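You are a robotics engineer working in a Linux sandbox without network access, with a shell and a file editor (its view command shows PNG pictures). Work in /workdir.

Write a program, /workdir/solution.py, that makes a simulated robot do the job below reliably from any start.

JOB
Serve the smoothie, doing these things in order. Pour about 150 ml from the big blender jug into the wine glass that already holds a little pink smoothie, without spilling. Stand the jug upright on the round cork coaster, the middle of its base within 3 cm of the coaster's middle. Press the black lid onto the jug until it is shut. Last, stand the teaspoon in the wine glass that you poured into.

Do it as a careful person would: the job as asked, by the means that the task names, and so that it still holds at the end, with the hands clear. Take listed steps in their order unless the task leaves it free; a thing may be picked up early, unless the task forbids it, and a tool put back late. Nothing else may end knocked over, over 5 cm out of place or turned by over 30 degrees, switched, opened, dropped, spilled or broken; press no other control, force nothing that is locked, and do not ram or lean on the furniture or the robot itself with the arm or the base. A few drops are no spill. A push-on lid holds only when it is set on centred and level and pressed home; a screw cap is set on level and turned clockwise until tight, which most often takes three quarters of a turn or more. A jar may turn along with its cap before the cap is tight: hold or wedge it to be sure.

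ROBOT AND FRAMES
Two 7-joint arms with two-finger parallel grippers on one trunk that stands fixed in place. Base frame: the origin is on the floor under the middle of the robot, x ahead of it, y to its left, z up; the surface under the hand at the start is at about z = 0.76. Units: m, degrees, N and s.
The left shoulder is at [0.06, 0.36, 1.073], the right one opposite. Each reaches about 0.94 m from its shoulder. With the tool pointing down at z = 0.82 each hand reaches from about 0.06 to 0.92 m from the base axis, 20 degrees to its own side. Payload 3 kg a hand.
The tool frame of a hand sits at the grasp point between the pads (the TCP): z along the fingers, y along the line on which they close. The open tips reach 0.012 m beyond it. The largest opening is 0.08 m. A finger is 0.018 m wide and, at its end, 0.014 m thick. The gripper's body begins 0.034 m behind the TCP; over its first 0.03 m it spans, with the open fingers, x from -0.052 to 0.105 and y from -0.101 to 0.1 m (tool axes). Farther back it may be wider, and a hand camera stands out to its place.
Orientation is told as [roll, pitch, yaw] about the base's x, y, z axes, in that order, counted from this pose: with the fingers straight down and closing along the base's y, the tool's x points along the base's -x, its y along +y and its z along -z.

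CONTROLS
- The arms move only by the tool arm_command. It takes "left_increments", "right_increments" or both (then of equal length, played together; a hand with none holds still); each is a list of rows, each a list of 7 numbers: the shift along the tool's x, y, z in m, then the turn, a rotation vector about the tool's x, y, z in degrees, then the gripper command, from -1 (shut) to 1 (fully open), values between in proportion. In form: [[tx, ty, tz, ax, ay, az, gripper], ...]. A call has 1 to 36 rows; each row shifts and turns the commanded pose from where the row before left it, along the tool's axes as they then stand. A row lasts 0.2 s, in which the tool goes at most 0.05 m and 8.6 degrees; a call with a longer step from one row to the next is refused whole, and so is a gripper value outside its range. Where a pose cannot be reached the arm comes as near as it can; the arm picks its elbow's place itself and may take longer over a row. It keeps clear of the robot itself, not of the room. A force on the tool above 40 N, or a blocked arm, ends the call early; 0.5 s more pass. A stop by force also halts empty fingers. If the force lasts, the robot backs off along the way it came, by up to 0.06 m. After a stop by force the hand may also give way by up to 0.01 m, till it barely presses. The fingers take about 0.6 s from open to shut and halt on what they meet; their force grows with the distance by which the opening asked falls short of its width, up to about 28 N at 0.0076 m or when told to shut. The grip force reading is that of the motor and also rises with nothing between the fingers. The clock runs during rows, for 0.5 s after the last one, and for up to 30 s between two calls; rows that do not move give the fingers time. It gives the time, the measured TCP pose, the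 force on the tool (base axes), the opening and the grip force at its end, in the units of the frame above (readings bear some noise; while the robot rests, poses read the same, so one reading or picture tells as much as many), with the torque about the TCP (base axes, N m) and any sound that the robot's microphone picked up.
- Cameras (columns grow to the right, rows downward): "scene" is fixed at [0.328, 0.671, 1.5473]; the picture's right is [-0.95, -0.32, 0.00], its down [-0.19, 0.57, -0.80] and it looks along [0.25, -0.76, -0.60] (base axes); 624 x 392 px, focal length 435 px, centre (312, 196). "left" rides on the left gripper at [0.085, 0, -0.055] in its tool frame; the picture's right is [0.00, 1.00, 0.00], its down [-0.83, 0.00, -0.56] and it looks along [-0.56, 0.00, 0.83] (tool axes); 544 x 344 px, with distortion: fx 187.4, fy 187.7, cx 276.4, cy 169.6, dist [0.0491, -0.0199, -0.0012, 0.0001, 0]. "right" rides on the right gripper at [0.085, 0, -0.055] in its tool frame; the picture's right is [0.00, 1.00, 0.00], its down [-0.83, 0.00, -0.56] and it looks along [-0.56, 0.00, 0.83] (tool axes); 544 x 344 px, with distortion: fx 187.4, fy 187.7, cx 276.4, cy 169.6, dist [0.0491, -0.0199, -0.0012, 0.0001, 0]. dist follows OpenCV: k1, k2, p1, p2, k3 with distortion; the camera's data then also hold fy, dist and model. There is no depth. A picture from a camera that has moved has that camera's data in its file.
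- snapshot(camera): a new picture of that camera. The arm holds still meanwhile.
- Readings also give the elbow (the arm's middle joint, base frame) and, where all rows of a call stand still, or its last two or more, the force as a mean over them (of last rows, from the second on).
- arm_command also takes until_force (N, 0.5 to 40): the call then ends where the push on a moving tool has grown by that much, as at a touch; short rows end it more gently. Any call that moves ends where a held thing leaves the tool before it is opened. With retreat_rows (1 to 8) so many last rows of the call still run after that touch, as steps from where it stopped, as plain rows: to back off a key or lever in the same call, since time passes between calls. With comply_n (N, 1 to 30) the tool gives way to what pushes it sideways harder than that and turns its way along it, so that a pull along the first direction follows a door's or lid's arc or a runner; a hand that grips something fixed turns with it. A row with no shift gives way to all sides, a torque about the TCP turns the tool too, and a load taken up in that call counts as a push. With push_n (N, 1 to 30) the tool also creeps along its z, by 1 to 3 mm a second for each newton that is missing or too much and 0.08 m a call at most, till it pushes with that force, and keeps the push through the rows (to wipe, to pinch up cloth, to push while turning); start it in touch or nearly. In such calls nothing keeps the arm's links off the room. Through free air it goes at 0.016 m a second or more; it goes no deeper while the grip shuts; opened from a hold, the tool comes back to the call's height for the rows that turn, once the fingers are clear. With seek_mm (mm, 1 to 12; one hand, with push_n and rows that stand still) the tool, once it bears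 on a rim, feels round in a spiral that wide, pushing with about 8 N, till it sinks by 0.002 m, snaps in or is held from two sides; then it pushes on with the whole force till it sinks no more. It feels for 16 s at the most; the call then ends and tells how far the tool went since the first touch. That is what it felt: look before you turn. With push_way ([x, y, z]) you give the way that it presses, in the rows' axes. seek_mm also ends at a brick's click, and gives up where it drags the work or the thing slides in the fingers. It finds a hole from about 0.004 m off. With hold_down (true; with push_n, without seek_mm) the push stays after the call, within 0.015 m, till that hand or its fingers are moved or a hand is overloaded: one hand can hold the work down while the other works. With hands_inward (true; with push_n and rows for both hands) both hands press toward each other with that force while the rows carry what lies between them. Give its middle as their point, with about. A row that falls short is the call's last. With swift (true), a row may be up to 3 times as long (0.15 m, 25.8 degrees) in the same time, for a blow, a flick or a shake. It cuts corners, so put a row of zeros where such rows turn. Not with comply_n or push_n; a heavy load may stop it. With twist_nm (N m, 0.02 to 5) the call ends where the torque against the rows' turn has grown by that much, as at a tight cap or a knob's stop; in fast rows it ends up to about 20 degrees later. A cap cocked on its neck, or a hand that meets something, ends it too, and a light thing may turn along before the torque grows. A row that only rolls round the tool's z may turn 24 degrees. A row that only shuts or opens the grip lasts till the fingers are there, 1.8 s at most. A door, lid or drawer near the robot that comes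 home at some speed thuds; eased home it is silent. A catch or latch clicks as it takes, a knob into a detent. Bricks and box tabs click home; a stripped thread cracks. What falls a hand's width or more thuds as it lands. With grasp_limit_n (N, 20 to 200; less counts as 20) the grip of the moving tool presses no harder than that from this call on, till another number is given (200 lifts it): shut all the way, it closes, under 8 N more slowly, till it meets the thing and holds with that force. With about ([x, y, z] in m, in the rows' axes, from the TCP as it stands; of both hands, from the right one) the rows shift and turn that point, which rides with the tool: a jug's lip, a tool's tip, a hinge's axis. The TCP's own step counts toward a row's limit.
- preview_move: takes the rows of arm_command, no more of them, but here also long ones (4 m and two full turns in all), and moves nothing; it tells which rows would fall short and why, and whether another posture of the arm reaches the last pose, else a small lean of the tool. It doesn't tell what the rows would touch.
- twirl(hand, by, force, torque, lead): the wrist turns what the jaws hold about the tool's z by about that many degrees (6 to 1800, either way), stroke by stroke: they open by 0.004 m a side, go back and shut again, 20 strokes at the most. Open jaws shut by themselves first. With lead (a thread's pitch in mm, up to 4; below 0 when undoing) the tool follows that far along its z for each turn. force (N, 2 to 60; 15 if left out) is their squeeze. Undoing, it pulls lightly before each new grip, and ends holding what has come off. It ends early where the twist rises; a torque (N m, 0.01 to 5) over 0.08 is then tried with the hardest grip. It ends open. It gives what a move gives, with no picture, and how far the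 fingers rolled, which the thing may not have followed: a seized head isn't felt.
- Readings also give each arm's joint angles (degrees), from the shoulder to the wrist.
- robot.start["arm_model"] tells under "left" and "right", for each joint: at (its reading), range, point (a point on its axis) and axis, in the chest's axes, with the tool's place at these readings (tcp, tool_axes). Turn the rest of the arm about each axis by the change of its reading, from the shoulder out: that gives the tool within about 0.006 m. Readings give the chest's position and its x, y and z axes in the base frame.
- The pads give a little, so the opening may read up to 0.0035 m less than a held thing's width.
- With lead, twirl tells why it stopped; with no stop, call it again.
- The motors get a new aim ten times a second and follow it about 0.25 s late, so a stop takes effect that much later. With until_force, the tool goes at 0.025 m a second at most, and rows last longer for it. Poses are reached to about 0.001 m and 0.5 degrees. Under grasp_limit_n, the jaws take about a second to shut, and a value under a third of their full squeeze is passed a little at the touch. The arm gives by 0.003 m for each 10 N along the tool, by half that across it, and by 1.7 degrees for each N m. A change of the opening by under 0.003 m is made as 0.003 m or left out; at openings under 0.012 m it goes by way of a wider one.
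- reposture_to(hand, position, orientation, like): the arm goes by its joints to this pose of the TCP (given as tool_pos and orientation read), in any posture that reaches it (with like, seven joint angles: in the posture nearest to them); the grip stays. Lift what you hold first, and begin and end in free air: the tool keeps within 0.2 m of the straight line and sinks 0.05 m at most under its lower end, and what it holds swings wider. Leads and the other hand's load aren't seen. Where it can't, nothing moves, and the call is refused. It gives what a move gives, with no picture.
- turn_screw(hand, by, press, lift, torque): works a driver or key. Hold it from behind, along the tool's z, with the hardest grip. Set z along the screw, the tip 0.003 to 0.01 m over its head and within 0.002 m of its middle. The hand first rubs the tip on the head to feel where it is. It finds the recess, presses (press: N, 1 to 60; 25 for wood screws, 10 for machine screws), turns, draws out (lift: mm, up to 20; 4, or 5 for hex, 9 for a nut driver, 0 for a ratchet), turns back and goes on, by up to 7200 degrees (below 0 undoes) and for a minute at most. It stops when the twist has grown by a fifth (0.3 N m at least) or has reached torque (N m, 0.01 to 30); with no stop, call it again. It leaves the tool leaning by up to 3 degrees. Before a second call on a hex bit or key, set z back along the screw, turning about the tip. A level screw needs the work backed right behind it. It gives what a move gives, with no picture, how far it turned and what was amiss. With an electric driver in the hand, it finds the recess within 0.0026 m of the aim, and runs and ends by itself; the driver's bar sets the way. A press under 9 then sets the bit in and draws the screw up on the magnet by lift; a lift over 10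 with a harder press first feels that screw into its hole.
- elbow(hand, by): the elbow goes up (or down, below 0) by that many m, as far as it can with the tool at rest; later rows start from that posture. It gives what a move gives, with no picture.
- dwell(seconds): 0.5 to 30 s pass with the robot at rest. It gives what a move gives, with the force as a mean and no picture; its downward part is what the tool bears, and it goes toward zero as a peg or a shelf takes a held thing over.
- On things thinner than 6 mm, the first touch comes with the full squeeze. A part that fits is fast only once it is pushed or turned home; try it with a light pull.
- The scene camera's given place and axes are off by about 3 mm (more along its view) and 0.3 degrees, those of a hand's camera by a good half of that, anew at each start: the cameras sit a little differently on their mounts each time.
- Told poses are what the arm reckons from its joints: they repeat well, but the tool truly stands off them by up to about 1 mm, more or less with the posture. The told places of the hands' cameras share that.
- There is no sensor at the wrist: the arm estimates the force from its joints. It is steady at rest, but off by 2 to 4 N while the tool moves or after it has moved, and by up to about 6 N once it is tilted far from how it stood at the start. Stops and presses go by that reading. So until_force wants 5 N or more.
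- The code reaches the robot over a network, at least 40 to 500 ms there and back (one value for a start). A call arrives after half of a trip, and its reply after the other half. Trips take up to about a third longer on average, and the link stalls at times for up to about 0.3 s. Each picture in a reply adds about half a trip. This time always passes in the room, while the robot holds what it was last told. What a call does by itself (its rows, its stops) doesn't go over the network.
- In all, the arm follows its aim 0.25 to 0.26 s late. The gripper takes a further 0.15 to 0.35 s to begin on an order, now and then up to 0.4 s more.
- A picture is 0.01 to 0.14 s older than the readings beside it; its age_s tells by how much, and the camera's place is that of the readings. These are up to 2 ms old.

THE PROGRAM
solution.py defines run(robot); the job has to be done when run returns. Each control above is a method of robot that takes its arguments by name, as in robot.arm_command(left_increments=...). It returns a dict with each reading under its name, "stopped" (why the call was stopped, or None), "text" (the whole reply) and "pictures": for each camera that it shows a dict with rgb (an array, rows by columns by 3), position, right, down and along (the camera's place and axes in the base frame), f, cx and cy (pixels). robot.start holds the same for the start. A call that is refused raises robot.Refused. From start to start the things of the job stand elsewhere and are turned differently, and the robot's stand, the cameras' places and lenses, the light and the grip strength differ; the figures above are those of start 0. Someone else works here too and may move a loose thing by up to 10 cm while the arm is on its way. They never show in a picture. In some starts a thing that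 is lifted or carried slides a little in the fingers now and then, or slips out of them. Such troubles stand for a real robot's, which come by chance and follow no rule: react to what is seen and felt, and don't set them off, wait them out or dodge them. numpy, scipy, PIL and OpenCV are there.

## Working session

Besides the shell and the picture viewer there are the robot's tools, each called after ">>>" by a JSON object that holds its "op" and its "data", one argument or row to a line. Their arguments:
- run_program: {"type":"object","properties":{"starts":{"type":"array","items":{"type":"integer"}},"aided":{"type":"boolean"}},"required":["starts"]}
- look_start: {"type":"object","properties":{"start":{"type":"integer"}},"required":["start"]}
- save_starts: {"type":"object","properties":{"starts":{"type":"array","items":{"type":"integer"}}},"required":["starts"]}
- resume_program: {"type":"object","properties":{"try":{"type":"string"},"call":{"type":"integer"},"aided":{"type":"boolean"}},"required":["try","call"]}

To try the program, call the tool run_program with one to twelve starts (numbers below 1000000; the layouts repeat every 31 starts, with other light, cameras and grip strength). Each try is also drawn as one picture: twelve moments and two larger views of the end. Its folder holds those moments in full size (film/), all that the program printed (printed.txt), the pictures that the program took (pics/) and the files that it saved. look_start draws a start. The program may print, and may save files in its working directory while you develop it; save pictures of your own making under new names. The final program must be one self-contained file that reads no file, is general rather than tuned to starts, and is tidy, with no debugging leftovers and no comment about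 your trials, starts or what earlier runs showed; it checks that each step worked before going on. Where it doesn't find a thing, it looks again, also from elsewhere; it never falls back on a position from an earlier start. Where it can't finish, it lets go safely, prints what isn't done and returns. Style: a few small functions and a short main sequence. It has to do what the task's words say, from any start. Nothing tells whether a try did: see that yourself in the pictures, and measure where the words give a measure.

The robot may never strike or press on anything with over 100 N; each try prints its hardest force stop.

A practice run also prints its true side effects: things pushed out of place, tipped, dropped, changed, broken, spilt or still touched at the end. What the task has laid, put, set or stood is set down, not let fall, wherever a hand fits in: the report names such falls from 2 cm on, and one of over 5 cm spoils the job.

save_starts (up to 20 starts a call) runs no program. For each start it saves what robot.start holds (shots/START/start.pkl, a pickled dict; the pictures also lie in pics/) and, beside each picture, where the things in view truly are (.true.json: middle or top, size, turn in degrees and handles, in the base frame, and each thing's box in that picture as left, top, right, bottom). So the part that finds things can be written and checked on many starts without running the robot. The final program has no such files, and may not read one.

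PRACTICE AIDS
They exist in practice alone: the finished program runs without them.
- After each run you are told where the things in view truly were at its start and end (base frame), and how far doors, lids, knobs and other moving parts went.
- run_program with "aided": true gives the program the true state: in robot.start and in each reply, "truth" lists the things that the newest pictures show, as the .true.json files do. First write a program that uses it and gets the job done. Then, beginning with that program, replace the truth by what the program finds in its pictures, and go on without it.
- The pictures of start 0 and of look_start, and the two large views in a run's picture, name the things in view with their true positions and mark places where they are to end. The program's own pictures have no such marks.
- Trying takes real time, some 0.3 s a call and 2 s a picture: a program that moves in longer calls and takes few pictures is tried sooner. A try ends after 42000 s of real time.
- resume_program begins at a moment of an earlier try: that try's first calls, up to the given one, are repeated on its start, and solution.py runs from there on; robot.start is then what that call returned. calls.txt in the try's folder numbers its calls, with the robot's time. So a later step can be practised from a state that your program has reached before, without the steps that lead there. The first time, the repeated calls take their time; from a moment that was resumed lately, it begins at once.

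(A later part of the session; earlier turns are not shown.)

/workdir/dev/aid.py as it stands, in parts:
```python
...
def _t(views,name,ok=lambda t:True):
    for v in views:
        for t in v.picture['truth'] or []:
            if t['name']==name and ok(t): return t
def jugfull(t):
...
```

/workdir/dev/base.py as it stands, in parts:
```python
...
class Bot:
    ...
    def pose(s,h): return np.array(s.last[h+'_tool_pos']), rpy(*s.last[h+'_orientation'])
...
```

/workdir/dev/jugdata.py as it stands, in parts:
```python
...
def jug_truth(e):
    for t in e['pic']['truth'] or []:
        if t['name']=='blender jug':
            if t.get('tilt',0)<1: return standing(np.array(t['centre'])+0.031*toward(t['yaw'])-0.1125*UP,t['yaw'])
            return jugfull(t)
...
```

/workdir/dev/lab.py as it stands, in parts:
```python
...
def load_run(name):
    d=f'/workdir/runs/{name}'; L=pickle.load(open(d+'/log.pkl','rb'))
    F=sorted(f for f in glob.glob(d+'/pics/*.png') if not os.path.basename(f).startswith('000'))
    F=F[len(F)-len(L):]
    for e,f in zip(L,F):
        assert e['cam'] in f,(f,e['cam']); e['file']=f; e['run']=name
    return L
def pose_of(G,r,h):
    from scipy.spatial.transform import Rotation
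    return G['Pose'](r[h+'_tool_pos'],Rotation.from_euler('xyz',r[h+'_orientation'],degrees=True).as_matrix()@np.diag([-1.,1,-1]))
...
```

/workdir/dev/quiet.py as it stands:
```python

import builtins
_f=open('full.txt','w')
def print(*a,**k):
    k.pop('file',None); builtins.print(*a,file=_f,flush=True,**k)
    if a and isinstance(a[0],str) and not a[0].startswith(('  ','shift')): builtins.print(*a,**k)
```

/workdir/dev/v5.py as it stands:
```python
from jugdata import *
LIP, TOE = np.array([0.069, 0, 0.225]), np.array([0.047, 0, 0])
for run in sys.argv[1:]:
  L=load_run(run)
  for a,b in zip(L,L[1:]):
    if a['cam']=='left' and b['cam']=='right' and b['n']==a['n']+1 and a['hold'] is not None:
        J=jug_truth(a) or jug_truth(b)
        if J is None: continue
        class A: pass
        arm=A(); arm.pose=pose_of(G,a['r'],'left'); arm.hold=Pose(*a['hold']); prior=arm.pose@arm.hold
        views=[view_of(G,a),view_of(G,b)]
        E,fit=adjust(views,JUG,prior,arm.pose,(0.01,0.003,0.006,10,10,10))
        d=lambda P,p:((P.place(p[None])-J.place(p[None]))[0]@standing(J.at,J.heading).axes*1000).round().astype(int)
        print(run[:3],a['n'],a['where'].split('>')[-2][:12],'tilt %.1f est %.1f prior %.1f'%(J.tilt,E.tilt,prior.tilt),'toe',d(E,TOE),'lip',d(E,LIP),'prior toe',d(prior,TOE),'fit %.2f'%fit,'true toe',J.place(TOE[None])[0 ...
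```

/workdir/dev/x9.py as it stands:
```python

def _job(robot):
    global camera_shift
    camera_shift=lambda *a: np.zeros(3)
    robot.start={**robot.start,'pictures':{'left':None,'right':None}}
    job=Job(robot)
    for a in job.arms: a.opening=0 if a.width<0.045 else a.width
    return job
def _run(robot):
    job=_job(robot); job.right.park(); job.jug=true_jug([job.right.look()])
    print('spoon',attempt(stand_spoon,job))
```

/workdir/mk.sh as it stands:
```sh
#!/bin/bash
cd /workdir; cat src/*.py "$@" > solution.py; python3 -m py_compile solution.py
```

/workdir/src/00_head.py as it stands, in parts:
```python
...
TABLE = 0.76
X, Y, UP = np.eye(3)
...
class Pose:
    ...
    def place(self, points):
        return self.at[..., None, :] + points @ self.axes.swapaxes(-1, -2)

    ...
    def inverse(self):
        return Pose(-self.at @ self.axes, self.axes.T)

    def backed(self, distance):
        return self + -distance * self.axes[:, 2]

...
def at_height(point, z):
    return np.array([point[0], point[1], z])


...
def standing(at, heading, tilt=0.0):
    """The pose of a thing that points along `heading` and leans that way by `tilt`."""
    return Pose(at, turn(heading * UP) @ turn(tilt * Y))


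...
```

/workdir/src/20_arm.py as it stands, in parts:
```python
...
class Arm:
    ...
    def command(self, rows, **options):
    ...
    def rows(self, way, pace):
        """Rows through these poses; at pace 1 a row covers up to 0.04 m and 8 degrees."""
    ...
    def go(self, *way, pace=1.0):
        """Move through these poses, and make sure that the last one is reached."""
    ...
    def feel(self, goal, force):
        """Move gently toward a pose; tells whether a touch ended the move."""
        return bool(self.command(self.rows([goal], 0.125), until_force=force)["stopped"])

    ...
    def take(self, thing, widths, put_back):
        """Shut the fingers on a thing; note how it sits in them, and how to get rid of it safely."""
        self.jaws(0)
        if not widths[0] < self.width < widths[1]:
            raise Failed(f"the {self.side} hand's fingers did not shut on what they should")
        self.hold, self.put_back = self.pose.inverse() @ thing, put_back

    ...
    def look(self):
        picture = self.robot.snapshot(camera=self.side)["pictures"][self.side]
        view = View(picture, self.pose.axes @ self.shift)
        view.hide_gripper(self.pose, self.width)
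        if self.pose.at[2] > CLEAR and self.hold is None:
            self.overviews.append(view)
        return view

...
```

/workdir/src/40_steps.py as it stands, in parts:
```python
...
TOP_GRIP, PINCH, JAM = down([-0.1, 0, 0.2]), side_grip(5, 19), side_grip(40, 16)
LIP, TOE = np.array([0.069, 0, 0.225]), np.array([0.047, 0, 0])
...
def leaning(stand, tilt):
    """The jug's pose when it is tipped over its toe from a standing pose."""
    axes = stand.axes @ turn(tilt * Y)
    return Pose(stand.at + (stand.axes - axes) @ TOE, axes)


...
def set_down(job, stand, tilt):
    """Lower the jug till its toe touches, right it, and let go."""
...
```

```bash
cd /workdir; for e in 2 3 4 5; do echo "#### e$e"; cat dev/e$e.py | cut -c1-220; done; for r in 004 005 006 007; do echo "== $r"; grep -h "TRUTH\|====\|jaw" runs/${r}_start25/printed.txt | cut -c1-150; done
```

```text
#### e2
def tr(b,cam='left',name='blender jug'):
    r=b.r.snapshot(camera=cam)
    t=[t for t in r['truth'] if t['name']==name]
    print('TRUTH',t); return t
def grasp_R(alpha,cam_up=True):
    a=np.radians(alpha); z=np.array([0,np.sin(a),-np.cos(a)]); x=np.array([0,np.cos(a),np.sin(a)])*(1 if cam_up else -1)
    return np.c_[x,np.cross(z,x),z]
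def run(robot):
    b=Bot(robot)
    t=[t for t in robot.start['truth'] if t['name']=='blender jug'][0]
    A=np.array(t['centre'])+[0,0.031,0]; A[2]=0.76
    b.go('left',[0.45,0.35,1.1],rpy(0,0,-70))
    for alpha,r,h in ((0,0.105,0.196),(35,0.112,0.185),(75,0.118,0.155)):
        print('==== alpha',alpha)
        R=grasp_R(alpha); p=A+[0,-r,h]
        b.go('right',p-R[:,2]*0.08+[0,0,0.05],R)
        b.go('right',p-R[:,2]*0.04,R)
        b.go('right',p,R,step=0.01,until_force=10)
        r0=robot.dwell(seconds=1); print(r0['right_contact_force'],r0['right_moment'])
        b.jaw('right',-1,2)
        b.snap('right')
        tr(b)
        b.go('right',p+[0,0,0.03],R,step=0.005)
        r0=robot.dwell(seconds=2); print(r0['right_contact_force'],r0['right_moment'],r0['right_gripper_width'])
        tr(b); b.snap('right')
        b.go('right',p,R,step=0.005)
        b.jaw('right',1,2)
        t=tr(b)[0]; A=np.array(t['centre'])+[0,0.031,0]; A[2]=0.76
        b.go('right',p-R[:,2]*0.08,R)
#### e3
def tr(b,cam='right',name='blender jug'):
    r=b.r.snapshot(camera=cam)
    t=[t for t in r['truth'] if t['name']==name]
    print('TRUTH',[(x['centre'],x['yaw'],x['tilt'],x['foot_top_z'],x['handles']) for x in t]); return t
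def side_R(beta,phi,dip=0,up=1):
    R=rpy(0,-90,0); R=rot([0,1,0],dip)@R; R=R@rot([0,0,1],phi+180*up); return rot([0,0,1],beta)@R
def to_rpy(R): return [float(x) for x in Rot.from_matrix(R@R0).as_euler('xyz',degrees=True)]
def run(robot):
    b=Bot(robot); H='left'
    t=[t for t in robot.start['truth'] if t['name']=='blender jug'][0]
    A=np.array(t['centre'])+[0,0.031,0]; A[2]=0.76
    b.go('right',*lookpose(np.array([0.66,-0.25,1.1]),A+[0,-0.05,0.1],(-1,-0.4,0)))
    for beta,phi,r,h in ((20,0,0.119,0.145),(20,25,0.119,0.145),(20,40,0.119,0.145)):
        print('==== ',beta,phi)
        R=side_R(beta,phi); p=A+[0,-r,h]
        if phi==0:
            b.last=robot.reposture_to(hand=H,position=[float(x) for x in p-R[:,2]*0.06+[0,0,0.25]],orientation=to_rpy(R),like=[74,30,-17,110,-94,76,-53]); print(b.last['text'])
        b.go(H,p-R[:,2]*0.06,R)
        b.jaw(H,0.5)
        b.go(H,p,R,step=0.01,until_force=10)
        r0=robot.dwell(seconds=1); print(r0[H+'_contact_force'],r0[H+'_moment'])
        b.snap(H)
        b.jaw(H,-1,2)
        tr(b)
        b.go(H,p+[0,0,0.04],R,step=0.005)
        r0=robot.dwell(seconds=2); print(r0[H+'_contact_force'],r0[H+'_moment'],r0[H+'_gripper_width'])
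        tr(b); b.snap(H)
        r0=robot.dwell(seconds=10); print(r0[H+'_contact_force'],r0[H+'_moment'],r0[H+'_gripper_width'])
        tr(b)
        b.go(H,p,R,step=0.005)
        b.jaw(H,0.5,2)
        t=tr(b)[0]; y=np.radians(t['yaw']); A=np.array(t['centre'])+0.031*np.array([np.cos(y),np.sin(y),0]); A[2]=0.76
        b.go(H,p-R[:,2]*0.06,R)
#### e4
def run(robot):
    b=Bot(robot)
    t=[t for t in robot.start['truth'] if t['name']=='blender jug'][0]
    A,yaw=jugpose(t)
    b.go('left',[0.4,0.42,1.2],rpy(0,0,-40))
    P=np.array([-0.100,0,0.200])
    b.go('right',A+Rz(yaw)@P+[0,0,0.1],rpy(0,0,yaw)); b.jaw('right',0.2)
    b.go('right',A+Rz(yaw)@P,rpy(0,0,yaw),step=0.02)
    b.jaw('right',-1)
    for a0,a1 in ((yaw,45),(45,0),(0,-45)):
        way=[(A+Rz(a)@P,rpy(0,0,a)) for a in np.linspace(a0,a1,10)[1:]]
        r=b.send('right',b.rows('right',way,turn=5.1)); print(r['right_contact_force'],r['right_moment'],r['right_joint angles'],r['right_gripper_width'])
        tr(b)
    b.jaw('right',0.2)
    b.go('right',A+Rz(-45)@P+[0,0,0.1],rpy(0,0,-45))
    A,yaw=jugpose(tr(b)[0])
    b.go('right',*lookpose(np.array([0.72,-0.15,1.08]),A+[0.1,0.05,0.15],(-1,0,0)))
    R=Rz(yaw)@grip_R(-1,16,40); p=A+Rz(yaw)@[-0.119,0,0.145]
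    b.last=robot.reposture_to(hand='left',position=[float(x) for x in p-R[:,2]*0.07+[0,0,0.25]],orientation=to_rpy(R),like=[74,20,-17,120,-94,76,10]); print(b.last['left_joint angles'])
    b.go('left',p-R[:,2]*0.07,R)
    b.jaw('left',0.5)
    b.go('left',p,R,step=0.01,until_force=10)
    tr(b); b.snap('left')
#### e5
def run(robot):
    b=Bot(robot); b.grip['right']=0.2
    A=np.array([0.54,0.072,0.76]); yaw=-45; G=np.array([0.847,0.157,0.959])
    Rg=grip_R(-1,16,40); pg=np.array([-0.119,0,0.145])
    b.jaw('left',-1); tr(b)
    b.go('left',A+Rz(yaw)@pg+[0,0,0.03],Rz(yaw)@Rg,step=0.005); tr(b)
    b.go('left',A+Rz(yaw)@pg+[0,0,0.22],Rz(yaw)@Rg,step=0.02)
    b.go('right',*lookpose(np.array([0.77,-0.12,1.05]),G+[-0.05,0.03,0.0],(-1,0,0)))
    tr(b)
    L=np.array([0.08,0,0.225]); e=Rz(yaw)@[1,0,0]
    for th in (0,20,35,45,55,60,65,70,75,80):
        Rj=Rz(yaw)@Ry(th); low=min((Rj@(np.array([0.055,0,0.0])-L))[2],0)
        lip=G-0.012*e+[0,0,0.03-low]
        b.go('left',lip+Rj@(pg-L),Rj@Rg,step=0.015,turn=3)
        print('th',th); tr(b)
== 004
==== alpha 0
jaw 0.0189 36.2 F [0.5, 0.1, 0.0] M [0.03, 0.07, 0.15]
TRUTH [{'name': 'blender jug', 'centre': [0.54, 0.041, 0.873], 'size': [0.205, 0.143, 0.225], 'yaw': 90.0, 'tilt': 0, 'foot_top_z': [0.76, 0.985], 'ha
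TRUTH [{'name': 'blender jug', 'centre': [0.54, 0.026, 0.885], 'size': [0.205, 0.143, 0.225], 'yaw': 90.0, 'tilt': 11, 'foot_top_z': [0.755, 1.015], '
jaw 0.0794 0.1 F [1.5, 0.8, 0.1] M [-0.08, 0.28, 0.06]
TRUTH [{'name': 'blender jug', 'centre': [0.538, 0.028, 0.873], 'size': [0.205, 0.143, 0.225], 'yaw': 90.0, 'tilt': 0, 'foot_top_z': [0.76, 0.985], 'h
==== alpha 35
jaw 0.0189 36.1 F [-0.2, -1.1, -0.1] M [0.21, 0.01, -0.12]
TRUTH [{'name': 'blender jug', 'centre': [0.538, 0.028, 0.873], 'size': [0.205, 0.143, 0.225], 'yaw': 90.0, 'tilt': 0, 'foot_top_z': [0.76, 0.985], 'h
TRUTH [{'name': 'blender jug', 'centre': [0.538, 0.016, 0.885], 'size': [0.205, 0.143, 0.225], 'yaw': 90.0, 'tilt': 10, 'foot_top_z': [0.756, 1.013], 
jaw 0.0794 0.1 F [-0.1, 0.5, -2.1] M [0.26, 0.18, -0.09]
TRUTH [{'name': 'blender jug', 'centre': [0.539, 0.016, 0.873], 'size': [0.205, 0.143, 0.225], 'yaw': 91.0, 'tilt': 0, 'foot_top_z': [0.76, 0.985], 'h
==== alpha 75
jaw 0.0189 35.6 F [1.7, -0.9, -0.2] M [0.1, 0.42, 0.0]
TRUTH [{'name': 'blender jug', 'centre': [0.539, 0.016, 0.873], 'size': [0.205, 0.143, 0.225], 'yaw': 90.0, 'tilt': 0, 'foot_top_z': [0.76, 0.985], 'h
TRUTH [{'name': 'blender jug', 'centre': [0.539, 0.007, 0.886], 'size': [0.205, 0.143, 0.225], 'yaw': 90.0, 'tilt': 11, 'foot_top_z': [0.755, 1.017], 
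jaw 0.0801 0.1 F [0.6, 0.8, -1.4] M [0.35, 0.32, -0.16]
TRUTH [{'name': 'blender jug', 'centre': [0.54, 0.006, 0.873], 'size': [0.205, 0.143, 0.225], 'yaw': 92.0, 'tilt': 0, 'foot_top_z': [0.76, 0.985], 'ha
== 005
====  20 0
jaw 0.0598 0.1 F [0.1, 1.0, 0.7] M [0.17, 0.42, 0.27]
jaw 0.0 19.9 F [-0.4, 0.5, 0.7] M [0.27, 0.42, 0.26]
TRUTH [([0.54, 0.041, 0.873], 90.0, 0, [0.76, 0.985], [[0.54, -0.047, 0.915]])]
TRUTH [([0.54, 0.041, 0.873], 90.0, 0, [0.76, 0.985], [[0.54, -0.047, 0.915]])]
TRUTH [([0.54, 0.041, 0.873], 90.0, 0, [0.76, 0.985], [[0.54, -0.047, 0.915]])]
jaw 0.0605 0.0 F [-0.4, 0.8, -0.1] M [0.16, 0.28, 0.37]
TRUTH [([0.54, 0.041, 0.873], 90.0, 0, [0.76, 0.985], [[0.54, -0.047, 0.915]])]
====  20 25
jaw 0.0605 0.1 F [0.0, 1.0, 0.1] M [0.21, 0.23, 0.15]
jaw 0.0 26.9 F [-0.9, 0.8, 0.1] M [0.21, 0.3, 0.17]
TRUTH [([0.54, 0.041, 0.873], 90.0, 0, [0.76, 0.985], [[0.54, -0.047, 0.915]])]
TRUTH [([0.54, 0.041, 0.873], 90.0, 0, [0.76, 0.985], [[0.54, -0.047, 0.915]])]
TRUTH [([0.54, 0.041, 0.873], 90.0, 0, [0.76, 0.985], [[0.54, -0.047, 0.915]])]
jaw 0.0602 0.0 F [-0.4, 1.1, -0.6] M [0.16, 0.26, 0.15]
TRUTH [([0.54, 0.041, 0.873], 90.0, 0, [0.76, 0.985], [[0.54, -0.047, 0.915]])]
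====  20 40
jaw 0.0602 0.1 F [0.1, 1.1, 0.3] M [0.28, 0.31, 0.19]
jaw 0.0 26.8 F [-1.0, 1.0, -0.8] M [0.18, 0.17, 0.15]
TRUTH [([0.54, 0.041, 0.873], 90.0, 0, [0.76, 0.985], [[0.54, -0.047, 0.915]])]
TRUTH [([0.54, 0.041, 0.873], 90.0, 0, [0.76, 0.985], [[0.54, -0.047, 0.915]])]
TRUTH [([0.54, 0.041, 0.873], 90.0, 0, [0.76, 0.985], [[0.54, -0.047, 0.915]])]
jaw 0.0602 0.0 F [-0.2, 0.6, 0.5] M [0.2, 0.31, 0.1]
TRUTH [([0.54, 0.041, 0.873], 90.0, 0, [0.76, 0.985], [[0.54, -0.047, 0.915]])]
== 006
====  20 0
jaw 0.0598 0.1 F [1.8, -1.4, 1.1] M [-0.01, 0.36, 0.31]
jaw 0.0213 35.8 F [0.8, -2.5, 2.1] M [0.27, 0.55, 0.3]
TRUTH [([0.54, 0.041, 0.873], 90.0, 0, [0.76, 0.985], [[0.54, -0.047, 0.915]])]
TRUTH [([0.538, 0.03, 0.889], 91.0, 15, [0.753, 1.024], [[0.539, -0.045, 0.952]])]
TRUTH [([0.538, 0.03, 0.889], 91.0, 15, [0.753, 1.024], [[0.539, -0.045, 0.952]])]
jaw 0.0595 0.1 F [1.3, -2.9, 0.0] M [-0.05, 0.18, 0.3]
TRUTH [([0.537, 0.03, 0.873], 92.0, 0, [0.76, 0.985], [[0.541, -0.058, 0.915]])]
====  20 25
jaw 0.0595 0.1 F [1.3, -2.0, 1.0] M [-0.06, 0.3, 0.29]
jaw 0.0241 36.0 F [0.7, -5.9, 0.4] M [-0.56, 0.19, 0.32]
TRUTH [([0.537, 0.03, 0.873], 92.0, 0, [0.76, 0.985], [[0.539, -0.058, 0.915]])]
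TRUTH [([0.525, 0.023, 0.898], 100.0, 12, [0.762, 1.033], [[0.543, -0.055, 0.955]])]
TRUTH [([0.525, 0.023, 0.898], 100.0, 12, [0.762, 1.033], [[0.543, -0.055, 0.955]])]
jaw 0.0598 0.1 F [-1.0, -3.0, 0.2] M [-0.05, 0.38, 0.53]
TRUTH [([0.519, 0.024, 0.874], 98.0, 2, [0.759, 0.99], [[0.533, -0.062, 0.918]])]
====  20 40
jaw 0.0598 0.1 F [1.5, -2.9, 0.1] M [-0.07, 0.36, 0.61]
jaw 0.0311 35.6 F [0.3, -4.8, 1.1] M [-0.83, 0.17, 0.31]
TRUTH [([0.513, 0.024, 0.873], 97.0, 0, [0.76, 0.985], [[0.523, -0.063, 0.915]])]
TRUTH [([0.503, 0.024, 0.919], 104.0, 3, [0.8, 1.037], [[0.526, -0.062, 0.96]])]
TRUTH [([0.503, 0.024, 0.919], 104.0, 3, [0.801, 1.037], [[0.526, -0.062, 0.96]])]
jaw 0.0598 0.0 F [-1.0, -3.3, -0.1] M [-0.22, 0.3, 0.43]
TRUTH [([0.499, 0.022, 0.874], 105.0, 1, [0.759, 0.988], [[0.522, -0.063, 0.916]])]
== 007
jaw 0.0479 0.1 F [-0.2, -0.5, -0.3] M [-0.07, 0.0, 0.14]
jaw 0.0189 36.0 F [0.1, -0.7, -0.5] M [0.21, 0.23, 0.18]
TRUTH [0.518, 0.05, 0.873] 45.0 0 0.1 [0.76, 0.985] handle in tool [-0.3198 -0.2939  0.2876] centre [-0.3273 -0.2064  0.3294]
TRUTH [0.509, 0.072, 0.873] 0.0 0 0.0 [0.76, 0.985] handle in tool [-0.2385 -0.2513  0.2872] centre [-0.3064 -0.1953  0.3293]
TRUTH [0.518, 0.094, 0.873] -45.0 0 0.1 [0.76, 0.985] handle in tool [-0.2119 -0.1653  0.2867] centre [-0.2991 -0.1728  0.3291]
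jaw 0.0479 0.0 F [0.3, -0.2, -0.8] M [0.1, 0.04, -0.06]
TRUTH [0.518, 0.094, 0.873] -45.0 0 0.1 [0.76, 0.985] handle in tool [-0.2117 -0.1653  0.2865] centre [-0.2989 -0.1728  0.3289]
jaw 0.0598 0.0 F [0.8, -2.9, 2.6] M [-0.13, 0.54, 0.31]
TRUTH [0.518, 0.094, 0.873] -45.0 0 0.1 [0.76, 0.985] handle in tool [0.0068 0.0078 0.0002] centre [-0.0796  0.0453  0.0242]
```

```bash
cd /workdir/dev && cat x8.py jugdata.py | head -70; OMP_NUM_THREADS=1 python3 v5.py 042_start92 042_start70 | cut -c1-150 | head -32
```

```text
def _run(robot):
    job=Job(robot); inspect_jug(job); job.right.park()
    print('lid',attempt(shut_jug,job)); print('spoon',attempt(stand_spoon,job))
from lab import *
G={}; exec(src('00','10','20','30','35')+open('/workdir/dev/aid.py').read(),G); globals().update({k:v for k,v in G.items() if not k.startswith('__')})
def jug_truth(e):
    for t in e['pic']['truth'] or []:
        if t['name']=='blender jug':
            if t.get('tilt',0)<1: return standing(np.array(t['centre'])+0.031*toward(t['yaw'])-0.1125*UP,t['yaw'])
            return jugfull(t)
def entries(runs):
    out=[]
    for r in runs:
        try: out+=load_run(r)
        except Exception as x: print(r,repr(x))
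    return out
042 43 pick_up_upri tilt 3.1 est 3.6 prior 0.6 toe [ 1 -1  1] lip [-1  0  1] prior toe [-1 31  2] fit 0.44 true toe [ 0.624 -0.096  0.79 ]
042 46 pick_up_upri tilt 0.0 est 0.9 prior 0.7 toe [ 0 -3  0] lip [-1  0  0] prior toe [ 0 -1  0] fit 0.33 true toe [ 0.648 -0.082  0.996]
042 60 lower_over tilt 1.0 est 0.9 prior 0.5 toe [ 0 -3  0] lip [-1  3  0] prior toe [ 0 -2  0] fit 0.33 true toe [ 0.649 -0.079  0.994]
042 63 lower_over tilt 2.9 est 3.5 prior 0.2 toe [ 0 -2  1] lip [-1  4  1] prior toe [ 5  8 12] fit 0.43 true toe [ 0.642 -0.082  0.849]
042 88 pick_up_upri tilt 4.0 est 4.2 prior 0.6 toe [ 0 -2  1] lip [-1 -1  1] prior toe [ 1 33  3] fit 0.43 true toe [ 0.622 -0.095  0.788]
042 93 pick_up_upri tilt 11.0 est 11.6 prior 0.6 toe [  2 -17   2] lip [  2 -15   2] prior toe [25 -9 32] fit 0.35 true toe [ 0.64  -0.055  0.965]
042 34 pick_up_upri tilt 10.2 est 10.6 prior 0.6 toe [1 1 0] lip [ 3  1 -1] prior toe [26 23 27] fit 0.48 true toe [ 0.587 -0.104  0.761]
042 39 pick_up_upri tilt 5.0 est 5.2 prior 0.4 toe [2 0 1] lip [1 1 1] prior toe [11 15 12] fit 0.34 true toe [ 0.603 -0.114  0.985]
042 53 lower_over tilt 1.0 est 2.1 prior 0.3 toe [-1  1 -5] lip [ 2  4 -5] prior toe [ 0 23  2] fit 0.29 true toe [ 0.6   -0.125  0.993]
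042 56 lower_over tilt 0.9 est 0.6 prior 0.1 toe [ 1 -1  0] lip [2 4 0] prior toe [ 0  5 -5] fit 0.40 true toe [ 0.617 -0.118  0.864]
042 84 pick_up_upri tilt 10.1 est 10.0 prior 0.4 toe [-1  4  0] lip [1 1 0] prior toe [24 19 27] fit 0.49 true toe [ 0.585 -0.106  0.761]
042 89 pick_up_upri tilt 5.1 est 5.7 prior 0.4 toe [4 0 2] lip [-1  6  2] prior toe [10 23 10] fit 0.32 true toe [ 0.588 -0.121  0.987]
042 103 lower_over tilt 2.0 est 2.8 prior 0.2 toe [-1  1 -5] lip [ 3  1 -5] prior toe [ 4 24  3] fit 0.31 true toe [ 0.591 -0.125  0.992]
042 106 lower_over tilt 0.7 est 1.8 prior 0.3 toe [4 2 3] lip [-2  5  4] prior toe [ 0  5 -5] fit 0.38 true toe [ 0.608 -0.122  0.863]
042 131 pick_up_upri tilt 10.1 est 11.6 prior 0.7 toe [-3  0  0] lip [ 2  3 -2] prior toe [24 25 27] fit 0.42 true toe [ 0.575 -0.106  0.761]
042 135 pick_up_upri tilt 2.0 est 2.4 prior 0.8 toe [1 0 1] lip [1 1 1] prior toe [ 3 24  7] fit 0.36 true toe [ 0.586 -0.13   0.992]
042 144 lower_over tilt 5.1 est 4.9 prior 0.8 toe [1 0 0] lip [ 3 -7  0] prior toe [12  0 10] fit 0.31 true toe [ 0.62  -0.027  0.984]
042 148 lower_over tilt 4.0 est 4.3 prior 0.2 toe [2 2 0] lip [4 3 0] prior toe [ 1 21 -2] fit 0.41 true toe [ 0.615 -0.048  0.863]
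042 177 pour tilt 48.1 est 42.1 prior 57.9 toe [44 24 23] lip [27 -5 42] prior toe [-20   5  26] fit 0.11 true toe [0.525 0.201 0.977]
042 181 pour tilt 60.1 est 61.1 prior 60.3 toe [15 -2 10] lip [16 -2  7] prior toe [27 13 14] fit 0.16 true toe [0.481 0.228 0.924]
042 184 pour tilt 56.0 est 55.8 prior 60.0 toe [ 2 -4  1] lip [2 3 1] prior toe [ 5 -5 16] fit 0.35 true toe [0.509 0.225 0.882]
042 187 pour tilt 55.2 est 55.2 prior 60.5 toe [1 0 1] lip [ 1 -3  1] prior toe [-17 -21   6] fit 0.36 true toe [0.535 0.226 0.896]
042 190 pour tilt 55.1 est 54.6 prior 55.0 toe [ 3 -3  1] lip [ 2 -1  3] prior toe [ 1 -2  1] fit 0.37 true toe [0.517 0.217 0.886]
042 193 pour tilt 57.1 est 57.0 prior 58.7 toe [ 2 -3  1] lip [ 1 -1  1] prior toe [-5 -3  2] fit 0.35 true toe [0.516 0.218 0.896]
042 196 pour tilt 58.8 est 58.7 prior 61.2 toe [ 2 -1  1] lip [ 2 -3  2] prior toe [-5 -3  6] fit 0.33 true toe [0.514 0.219 0.902]
042 199 pour tilt 60.8 est 60.8 prior 62.8 toe [ 1 -4  1] lip [ 1 -1  1] prior toe [-5 -6  5] fit 0.32 true toe [0.516 0.225 0.907]
042 202 pour tilt 61.1 est 61.2 prior 64.7 toe [1 1 1] lip [ 1 -3  1] prior toe [-13  -1   6] fit 0.35 true toe [0.519 0.221 0.911]
042 205 pour tilt 62.1 est 62.3 prior 64.9 toe [2 1 1] lip [ 2 -5  1] prior toe [-9  1  6] fit 0.34 true toe [0.518 0.222 0.912]
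042 208 pour tilt 60.8 est 60.9 prior 65.9 toe [1 0 2] lip [1 1 2] prior toe [-18  -6   9] fit 0.30 true toe [0.528 0.223 0.912]
042 211 pour tilt 60.9 est 61.7 prior 61.0 toe [ 1 -1  2] lip [ 3 -3 -1] prior toe [1 1 1] fit 0.29 true toe [0.508 0.222 0.9  ]
042 214 pour tilt 59.2 est 59.4 prior 65.5 toe [ 4 -3  1] lip [ 4 -5  0] prior toe [-18  -6  10] fit 0.23 true toe [0.522 0.218 0.906]
042 217 pour tilt 59.0 est 58.8 prior 63.0 toe [ 3 -2  0] lip [ 2 -2  1] prior toe [-12  -5   7] fit 0.22 true toe [0.526 0.224 0.906]
```

```bash
cd /workdir/dev && cat aid.py | head -40; cat > v6.py <<'E'
from jugdata import *
for run in sys.argv[1:]:
  out=[]
  for e in load_run(run):
    if e['cam']!='left' or e['hold'] is None: continue
    J=jug_truth(e)
    if J is None: continue
    T=pose_of(G,e['r'],'left'); g=J.inverse()@T
    if np.linalg.norm(g.at)>0.25 or J.tilt>30: continue
    z=g.axes[:,2]; skew=np.degrees(np.arctan2(z[0],z[1])); dip=np.degrees(np.arcsin(z[2]))
    u=(T.inverse()@J).axes[:,2]; roll=np.degrees(np.arctan2(u[1],u[0]))
    side=np.degrees(np.arcsin(J.axes[2,1]))
    out.append('%d:t%.0f s%.0f|w%.0f sk%.0f dip%.0f ro%.0f'%(e['n'],J.tilt,side,e['r']['left_gripper_width']*1000,skew,dip,roll))
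  print(run,'%.0fN'%e['r']['left_gripper_force'],'  '.join(out))
E
OMP_NUM_THREADS=1 python3 v6.py 042_start92 042_start70 042_start65 042_start52 042_start72 042_start77 041_start60 041_start42 039_start33
```

```text
# ---- practice only: truth in place of the finders
def _t(views,name,ok=lambda t:True):
    for v in views:
        for t in v.picture['truth'] or []:
            if t['name']==name and ok(t): return t
def jugfull(t):
    from scipy.optimize import least_squares
    c=np.array(t['centre']); d=np.array(t['handles'][0])-c
    M=lambda x: turn(x[0]*UP)@turn(x[1]*Y)@turn(x[2]*X)
    def res(x):
        R=M(x)
        return np.r_[(R@[-0.088,0,0.042]-d)/0.0005,((x[0]-t['yaw']+180)%360-180)/0.3*max(0.1,abs(np.cos(np.radians(x[1])))),(np.degrees(np.arccos(min(1,R[2,2])))-t['tilt'])/0.3,x[2]/20]
    R=M(least_squares(res,[t['yaw'],t['tilt']*0.9,0.5]).x)
    return Pose(c+R@[0.031,0,-0.1125],R)
def true_jug(views,*a):
    t=_t(views,'blender jug')
    return t and standing(np.array(t['centre'])+0.031*toward(t['yaw'])-0.1125*UP,t['yaw'])
def true_hold(views,left):
    t=_t(views,'blender jug')
    if t is None: print('no jug truth'); return left.hold
    J=jugfull(t); h=left.pose.inverse()@J; g=h.inverse()
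    print('        jug tilt %.1f heading %.1f'%(J.tilt,J.heading),'tcp',g.at,'z',g.axes[:,2].round(2),'y',g.axes[:,1].round(2),'w',left.width)
    return h
def true_glass(views,*a):
    t=_t(views,'wine glass',lambda t:not(t['yaw']==-90 and t['centre'][1]<-0.15))
    return t and standing(at_height(t['centre'],TABLE),0)
def true_coaster(views):
    t=_t(views,'coaster')
    return t and standing(at_height(t['centre'],TABLE+0.006),0)
def true_lid(views):
    t=_t(views,'blender lid')
    return t and standing(at_height(t['handles'][0],TABLE),0)
def true_spoon(views):
    t=_t(views,'teaspoon')
    return t and standing(at_height(t['centre'],TABLE),t['yaw']+180)
042_start92 0N 43:t3 s-3|w31 sk8 dip3 ro38  46:t0 s0|w31 sk8 dip3 ro38  60:t1 s1|w31 sk7 dip2 ro38  63:t3 s-1|w33 sk5 dip6 ro41  88:t4 s-4|w31 sk9 dip4 ro39  93:t11 s-6|w38 sk16 dip13 ro47
042_start70 15N 34:t10 s-4|w38 sk12 dip6 ro47  39:t5 s-4|w41 sk10 dip10 ro50  53:t1 s-1|w41 sk4 dip12 ro50  56:t1 s1|w41 sk2 dip12 ro50  84:t10 s-5|w39 sk13 dip6 ro47  89:t5 s-4|w41 sk10 dip10 ro50  103:t2 s-1|w41 sk4 dip13 ro50  106:t1 s1|w41 sk2 dip12 ro50  131:t10 s-4|w38 sk11 dip5 ro47  135:t2 s-2|w40 sk5 dip8 ro49  144:t5 s-3|w43 sk9 dip12 ro52  148:t4 s-4|w43 sk4 dip14 ro52
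042_start65 0N 47:t9 s-5|w37 sk13 dip6 ro46  50:t3 s-2|w38 sk7 dip9 ro48  56:t3 s-2|w40 sk7 dip13 ro49  59:t1 s1|w40 sk2 dip13 ro50
042_start52 0N 44:t4 s-4|w31 sk8 dip4 ro38  48:t1 s1|w31 sk8 dip4 ro38  57:t1 s-1|w31 sk8 dip5 ro38  60:t2 s2|w31 sk8 dip4 ro38  135:t4 s-4|w32 sk9 dip4 ro38  138:t1 s1|w32 sk8 dip3 ro39  146:t1 s1|w32 sk8 dip4 ro38  150:t1 s1|w32 sk8 dip3 ro38
042_start72 0N 40:t4 s-4|w32 sk9 dip4 ro40  43:t1 s-1|w33 sk6 dip5 ro41  54:t0 s0|w33 sk6 dip6 ro41  57:t0 s0|w33 sk5 dip6 ro42  134:t5 s-5|w32 sk9 dip5 ro40  137:t0 s0|w32 sk8 dip4 ro40  145:t1 s1|w32 sk8 dip3 ro40  149:t0 s0|w32 sk8 dip5 ro40
042_start77 0N 41:t6 s-3|w35 sk9 dip4 ro44  45:t1 s1|w36 sk5 dip5 ro44  56:t4 s-1|w36 sk5 dip7 ro45  59:t1 s1|w36 sk5 dip6 ro45  131:t5 s-4|w34 sk8 dip4 ro42  134:t1 s1|w34 sk8 dip4 ro43  141:t0 s0|w35 sk7 dip6 ro42  145:t1 s1|w35 sk7 dip5 ro43
041_start60 0N 43:t10 s-3|w38 sk12 dip5 ro47  47:t7 s-1|w45 sk8 dip8 ro53  53:t1 s-1|w45 sk1 dip10 ro53  57:t0 s0|w45 sk-1 dip11 ro53  135:t8 s-3|w37 sk10 dip4 ro46  138:t3 s-3|w38 sk5 dip8 ro47  146:t2 s-0|w40 sk3 dip7 ro50  150:t0 s0|w40 sk3 dip9 ro50
041_start42 0N 44:t4 s-4|w32 sk9 dip3 ro39  47:t1 s-1|w32 sk8 dip4 ro39  52:t1 s1|w32 sk8 dip3 ro39  55:t1 s0|w32 sk7 dip5 ro39  124:t4 s-4|w32 sk8 dip4 ro38  127:t0 s0|w32 sk8 dip4 ro39  138:t1 s1|w32 sk8 dip5 ro39  142:t1 s1|w32 sk8 dip4 ro39
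039_start33 0N 39:t7 s-3|w39 sk9 dip4 ro43  43:t1 s0|w39 sk9 dip3 ro43  53:t1 s1|w39 sk8 dip4 ro43  57:t0 s0|w39 sk8 dip4 ro43
```

```bash
cd /workdir && cat > dev/x13.py <<'E'

def _tell(job,tag):
    l=job.left; v=job.right.look(); J=jugfull(_t([v],'blender jug')); g=J.inverse()@l.pose
    r=l.robot.last
    print('T',tag,'tilt %.1f head %.1f'%(J.tilt,J.heading),'toe',J.place(TOE[None])[0].round(3),'tcp',(g.at*1000).round(),'w',l.width,'F',r['left_contact_force'],'M',r['left_moment'])
    return J
def _run(robot):
    job=_job(robot); l=job.left; l.opening=0
    J=_tell(job,'start'); job.jug=standing(at_height(J.at,TABLE),J.heading); l.hold=l.pose.inverse()@job.jug
    for rep in range(2):
        for a,b in ((0,30),(30,45),(45,55)):
            l.command(l.rows([leaning(job.jug,t)@l.hold.inverse() for t in np.linspace(a,b,5)[1:]],0.5)); _tell(job,'tip %d'%b)
        for dz in (0.005,0.01,0.02):
            l.command(l.rows([l.pose+dz*UP],0.15)); _tell(job,'up %g'%dz)
        l.command(l.rows([l.pose+0.2*UP],0.6)); J=_tell(job,'high')
        robot.dwell(seconds=10); J=_tell(job,'dwell')
        l.hold=l.pose.inverse()@J; job.aloft=True
        set_down(job,job.jug,55)
        J=_tell(job,'down'); job.jug=standing(at_height(J.at,TABLE),J.heading)
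        if rep==0:
            l.go((job.jug@PINCH).backed(0.05)); l.feel(job.jug@PINCH,10); l.take(job.jug,(0.015,0.05),None); _tell(job,'regrip')
E
./mk.sh dev/log.py dev/quiet.py dev/aid.py dev/x9.py dev/x13.py
```

```text
(no output)
```

>>> {"op": "resume_program", "data": {
  "try": "042_start70",
  "call": 164,
  "aided": true
}}

```text
start 70: the program ran to its end; ended at 385 s after 62 calls; force stops 0; side effects: none; picture: runs/043_start70/film.png
truly, at the start (base frame, m): blender jug middle [0.591, -0.114, 0.873], turned 90.0 degrees; wine glass middle [0.681, 0.086, 0.86], turned 106.0 degrees; coaster middle [0.476, 0.061, 0.763], turned 4.0 degrees; teaspoon middle [0.44, -0.14, 0.767], turned 54.0 degrees; wine glass middle [0.725, -0.295, 0.86], turned -90.0 degrees
truly, at the end (base frame, m): blender jug middle [0.559, 0.011, 0.873], turned -53.0 degrees; wine glass middle [0.681, 0.086, 0.86], turned 106.0 degrees; coaster middle [0.476, 0.061, 0.763], turned 4.0 degrees; teaspoon middle [0.44, -0.14, 0.767], turned 54.0 degrees; blender lid middle [0.528, 0.242, 0.782], turned -90.0 degrees; sponge middle [0.705, 0.325, 0.776]; shot glass of chia seeds middle [0.778, -0.158, 0.798], turned -90.0 degrees; wine glass middle [0.725, -0.295, 0.86], turned -90.0 degrees; shot glass of sesame seeds middle [0.841, -0.113, 0.798], turned -90.0 degrees
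2 head -53.9 toe [ 0.619 -0.045  0.76 ] tcp [-118.    4.  148.] w 0.0195 F [-3.9, 0.0, 4.0] M [0.54, -0.4, 0.36]
T tip 45 tilt 44.9 head -54.9 toe [ 0.617 -0.045  0.76 ] tcp [-118.    4.  147.] w 0.0195 F [-1.2, -5.0, 6.0] M [0.46, -0.28, 0.5]
T tip 55 tilt 54.9 head -54.5 toe [ 0.617 -0.045  0.76 ] tcp [-119.    4.  147.] w 0.0195 F [-0.7, -6.9, 5.9] M [0.45, -0.23, 0.57]
T up 0.005 tilt 54.7 head -53.8 toe [ 0.616 -0.046  0.759] tcp [-119.    4.  148.] w 0.0195 F [-0.2, -6.8, -3.2] M [0.29, -0.31, 0.59]
T up 0.01 tilt 57.9 head -53.9 toe [ 0.603 -0.038  0.772] tcp [-119.    3.  148.] w 0.0195 F [-3.2, -4.2, -16.6] M [0.58, -0.28, 0.46]
T up 0.02 tilt 57.0 head -54.3 toe [ 0.606 -0.04   0.792] tcp [-118.    4.  149.] w 0.0195 F [-2.1, -4.5, -17.7] M [0.76, -0.36, 0.55]
T high tilt 52.2 head -52.7 toe [ 0.612 -0.046  0.973] tcp [-121.   -2.  165.] w 0.0198 F [-3.2, -3.5, -17.5] M [0.51, -0.23, 0.5]
T dwell tilt 51.8 head -52.8 toe [ 0.613 -0.047  0.974] tcp [-120.   -2.  165.] w 0.0198 F [-3.2, -3.5, -16.8] M [0.67, -0.18, 0.37]
T down tilt 0.1 head -51.2 toe [ 0.613 -0.046  0.761] tcp [-139.  -72.  171.] w 0.0604 F [-2.5, -4.0, 0.9] M [0.44, -0.09, 0.51]
T regrip tilt 0.1 head -51.2 toe [ 0.613 -0.046  0.761] tcp [-120.   -3.  145.] w 0.0198 F [-3.4, -0.6, 0.4] M [0.34, -0.23, 0.61]
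T tip 30 tilt 30.2 head -52.2 toe [ 0.612 -0.047  0.76 ] tcp [-120.   -3.  146.] w 0.0195 F [-4.9, -3.5, 1.5] M [0.34, -0.23, 0.49]
T tip 45 tilt 45.3 head -53.8 toe [ 0.614 -0.046  0.759] tcp [-120.   -3.  145.] w 0.0198 F [-2.6, -6.8, -0.6] M [0.35, -0.15, 0.57]
T tip 55 tilt 54.9 head -54.5 toe [ 0.615 -0.044  0.76 ] tcp [-120.   -3.  145.] w 0.0198 F [-0.9, -5.3, -0.2] M [0.5, -0.34, 0.32]
T up 0.005 tilt 56.0 head -53.3 toe [ 0.61  -0.043  0.759] tcp [-120.   -2.  146.] w 0.0198 F [-2.1, -4.9, -8.9] M [0.45, -0.3, 0.28]
T up 0.01 tilt 57.9 head -54.4 toe [ 0.608 -0.035  0.777] tcp [-120.   -2.  145.] w 0.0195 F [-3.1, -3.4, -17.6] M [0.71, -0.24, 0.36]
T up 0.02 tilt 57.4 head -54.4 toe [ 0.61  -0.036  0.796] tcp [-120.   -3.  146.] w 0.0195 F [-1.8, -4.4, -18.5] M [0.68, -0.19, 0.67]
T high tilt 56.6 head -53.2 toe [ 0.605 -0.04   0.994] tcp [-121.   -4.  149.] w 0.0191 F [-3.6, -4.8, -16.0] M [0.69, -0.13, 0.54]
T dwell tilt 56.8 head -52.3 toe [ 0.603 -0.042  0.994] tcp [-121.   -4.  149.] w 0.0191 F [-3.4, -4.7, -16.2] M [0.71, -0.11, 0.53]
T down tilt 0.1 head -52.7 toe [ 0.606 -0.051  0.761] tcp [-134.  -73.  149.] w 0.0594 F [-2.8, -3.2, 0.9] M [0.46, -0.07, 0.49]
```

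```bash
cd /workdir && cat > dev/x14.py <<'E'

def _run(robot):
    job=_job(robot); l=job.left; l.opening=0
    J=_tell(job,'start'); job.jug=standing(at_height(J.at,TABLE),J.heading); l.hold=l.pose.inverse()@job.jug
    l.command(l.rows([leaning(job.jug,t)@l.hold.inverse() for t in np.linspace(0,55,13)[1:]],0.5)); _tell(job,'tip')
    l.command(l.rows([l.pose+0.04*UP],0.15)); _tell(job,'up')
    for pace in (0.2,0.2,0.6,0.6,1.0,0.2):
        for s in (1,-1):
            l.command(l.rows([l.pose+s*0.18*UP],pace)); _tell(job,'pace %g %d'%(pace,s))
E
./mk.sh dev/log.py dev/quiet.py dev/aid.py dev/x9.py dev/x13.py dev/x14.py
```

```text
(no output)
```

>>> {"op": "resume_program", "data": {
  "try": "042_start70",
  "call": 164,
  "aided": true
}}

```text
start 70: the program ran to its end; ended at 354 s after 29 calls; force stops 0; side effects: jug tipped; jug is still touched; picture: runs/044_start70/film.png
truly, at the start (base frame, m): blender jug middle [0.591, -0.114, 0.873], turned 90.0 degrees; wine glass middle [0.681, 0.086, 0.86], turned 106.0 degrees; coaster middle [0.476, 0.061, 0.763], turned 4.0 degrees; teaspoon middle [0.44, -0.14, 0.767], turned 54.0 degrees; wine glass middle [0.725, -0.295, 0.86], turned -90.0 degrees
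truly, at the end (base frame, m): blender jug middle [0.64, -0.079, 0.924], turned -55.0 degrees; wine glass middle [0.681, 0.086, 0.86], turned 106.0 degrees; coaster middle [0.476, 0.061, 0.763], turned 4.0 degrees; teaspoon middle [0.44, -0.14, 0.767], turned 54.0 degrees; wine glass middle [0.725, -0.295, 0.86], turned -90.0 degrees; shot glass of chia seeds middle [0.778, -0.158, 0.798], turned -90.0 degrees; shot glass of hemp seeds middle [0.878, -0.166, 0.798], turned -90.0 degrees; dish of goji berries middle [0.915, -0.22, 0.797], turned -90.0 degrees; tall glass middle [0.72, -0.395, 0.835], turned -90.0 degrees; blender lid middle [0.528, 0.242, 0.782], turned -90.0 degrees
T start tilt 0.1 head -51.2 toe [ 0.618 -0.046  0.761] tcp [-119.    2.  144.] w 0.0198 F [-4.2, -5.5, 2.2] M [0.27, -0.19, 0.65]
T tip tilt 55.2 head -54.0 toe [ 0.616 -0.046  0.76 ] tcp [-118.    1.  146.] w 0.0195 F [-0.7, -6.7, -2.8] M [0.44, -0.4, 0.69]
T up tilt 57.9 head -53.9 toe [ 0.605 -0.039  0.801] tcp [-119.    2.  147.] w 0.0195 F [-2.9, -2.4, -16.9] M [0.64, -0.13, 0.32]
T pace 0.2 1 tilt 56.5 head -53.1 toe [ 0.605 -0.043  0.978] tcp [-119.   -0.  151.] w 0.0191 F [-3.4, -3.5, -16.3] M [0.59, -0.28, 0.45]
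T pace 0.2 -1 tilt 56.3 head -53.9 toe [ 0.607 -0.042  0.797] tcp [-120.    1.  151.] w 0.0191 F [-4.2, -2.2, -15.7] M [0.66, -0.24, 0.32]
T pace 0.2 1 tilt 56.3 head -52.6 toe [ 0.606 -0.043  0.978] tcp [-120.    0.  151.] w 0.0191 F [-2.6, -4.8, -16.9] M [0.76, -0.21, 0.46]
T pace 0.2 -1 tilt 56.3 head -51.2 toe [ 0.603 -0.046  0.797] tcp [-120.    0.  151.] w 0.0191 F [-2.5, -4.2, -17.0] M [0.62, -0.16, 0.6]
T pace 0.6 1 tilt 56.1 head -51.9 toe [ 0.605 -0.045  0.977] tcp [-120.    0.  151.] w 0.0191 F [-2.4, -3.8, -18.0] M [0.71, -0.41, 0.59]
T pace 0.6 -1 tilt 57.0 head -52.8 toe [ 0.604 -0.041  0.798] tcp [-120.    0.  151.] w 0.0191 F [-1.2, -3.5, -17.1] M [0.8, -0.18, 0.58]
T pace 0.6 1 tilt 56.8 head -52.4 toe [ 0.604 -0.041  0.978] tcp [-121.    0.  151.] w 0.0191 F [-2.6, -4.2, -15.8] M [0.68, -0.26, 0.43]
T pace 0.6 -1 tilt 56.8 head -52.4 toe [ 0.604 -0.04   0.797] tcp [-120.   -0.  151.] w 0.0191 F [-2.9, -3.8, -16.8] M [0.58, -0.26, 0.53]
T pace 1 1 tilt 56.8 head -51.0 toe [ 0.602 -0.043  0.978] tcp [-119.    1.  151.] w 0.0191 F [-1.2, -3.6, -16.9] M [0.7, -0.35, 0.49]
T pace 1 -1 tilt 57.0 head -51.5 toe [ 0.601 -0.044  0.798] tcp [-119.    0.  150.] w 0.0191 F [-3.6, -2.2, -16.5] M [0.67, -0.04, 0.29]
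T pace 0.2 1 tilt 57.3 head -51.1 toe [ 0.602 -0.042  0.979] tcp [-120.    0.  151.] w 0.0191 F [-3.7, -3.1, -18.1] M [0.7, -0.39, 0.38]
T pace 0.2 -1 tilt 56.9 head -51.1 toe [ 0.603 -0.042  0.797] tcp [-120.    0.  150.] w 0.0191 F [-2.0, -4.7, -16.8] M [0.81, -0.16, 0.74]
```

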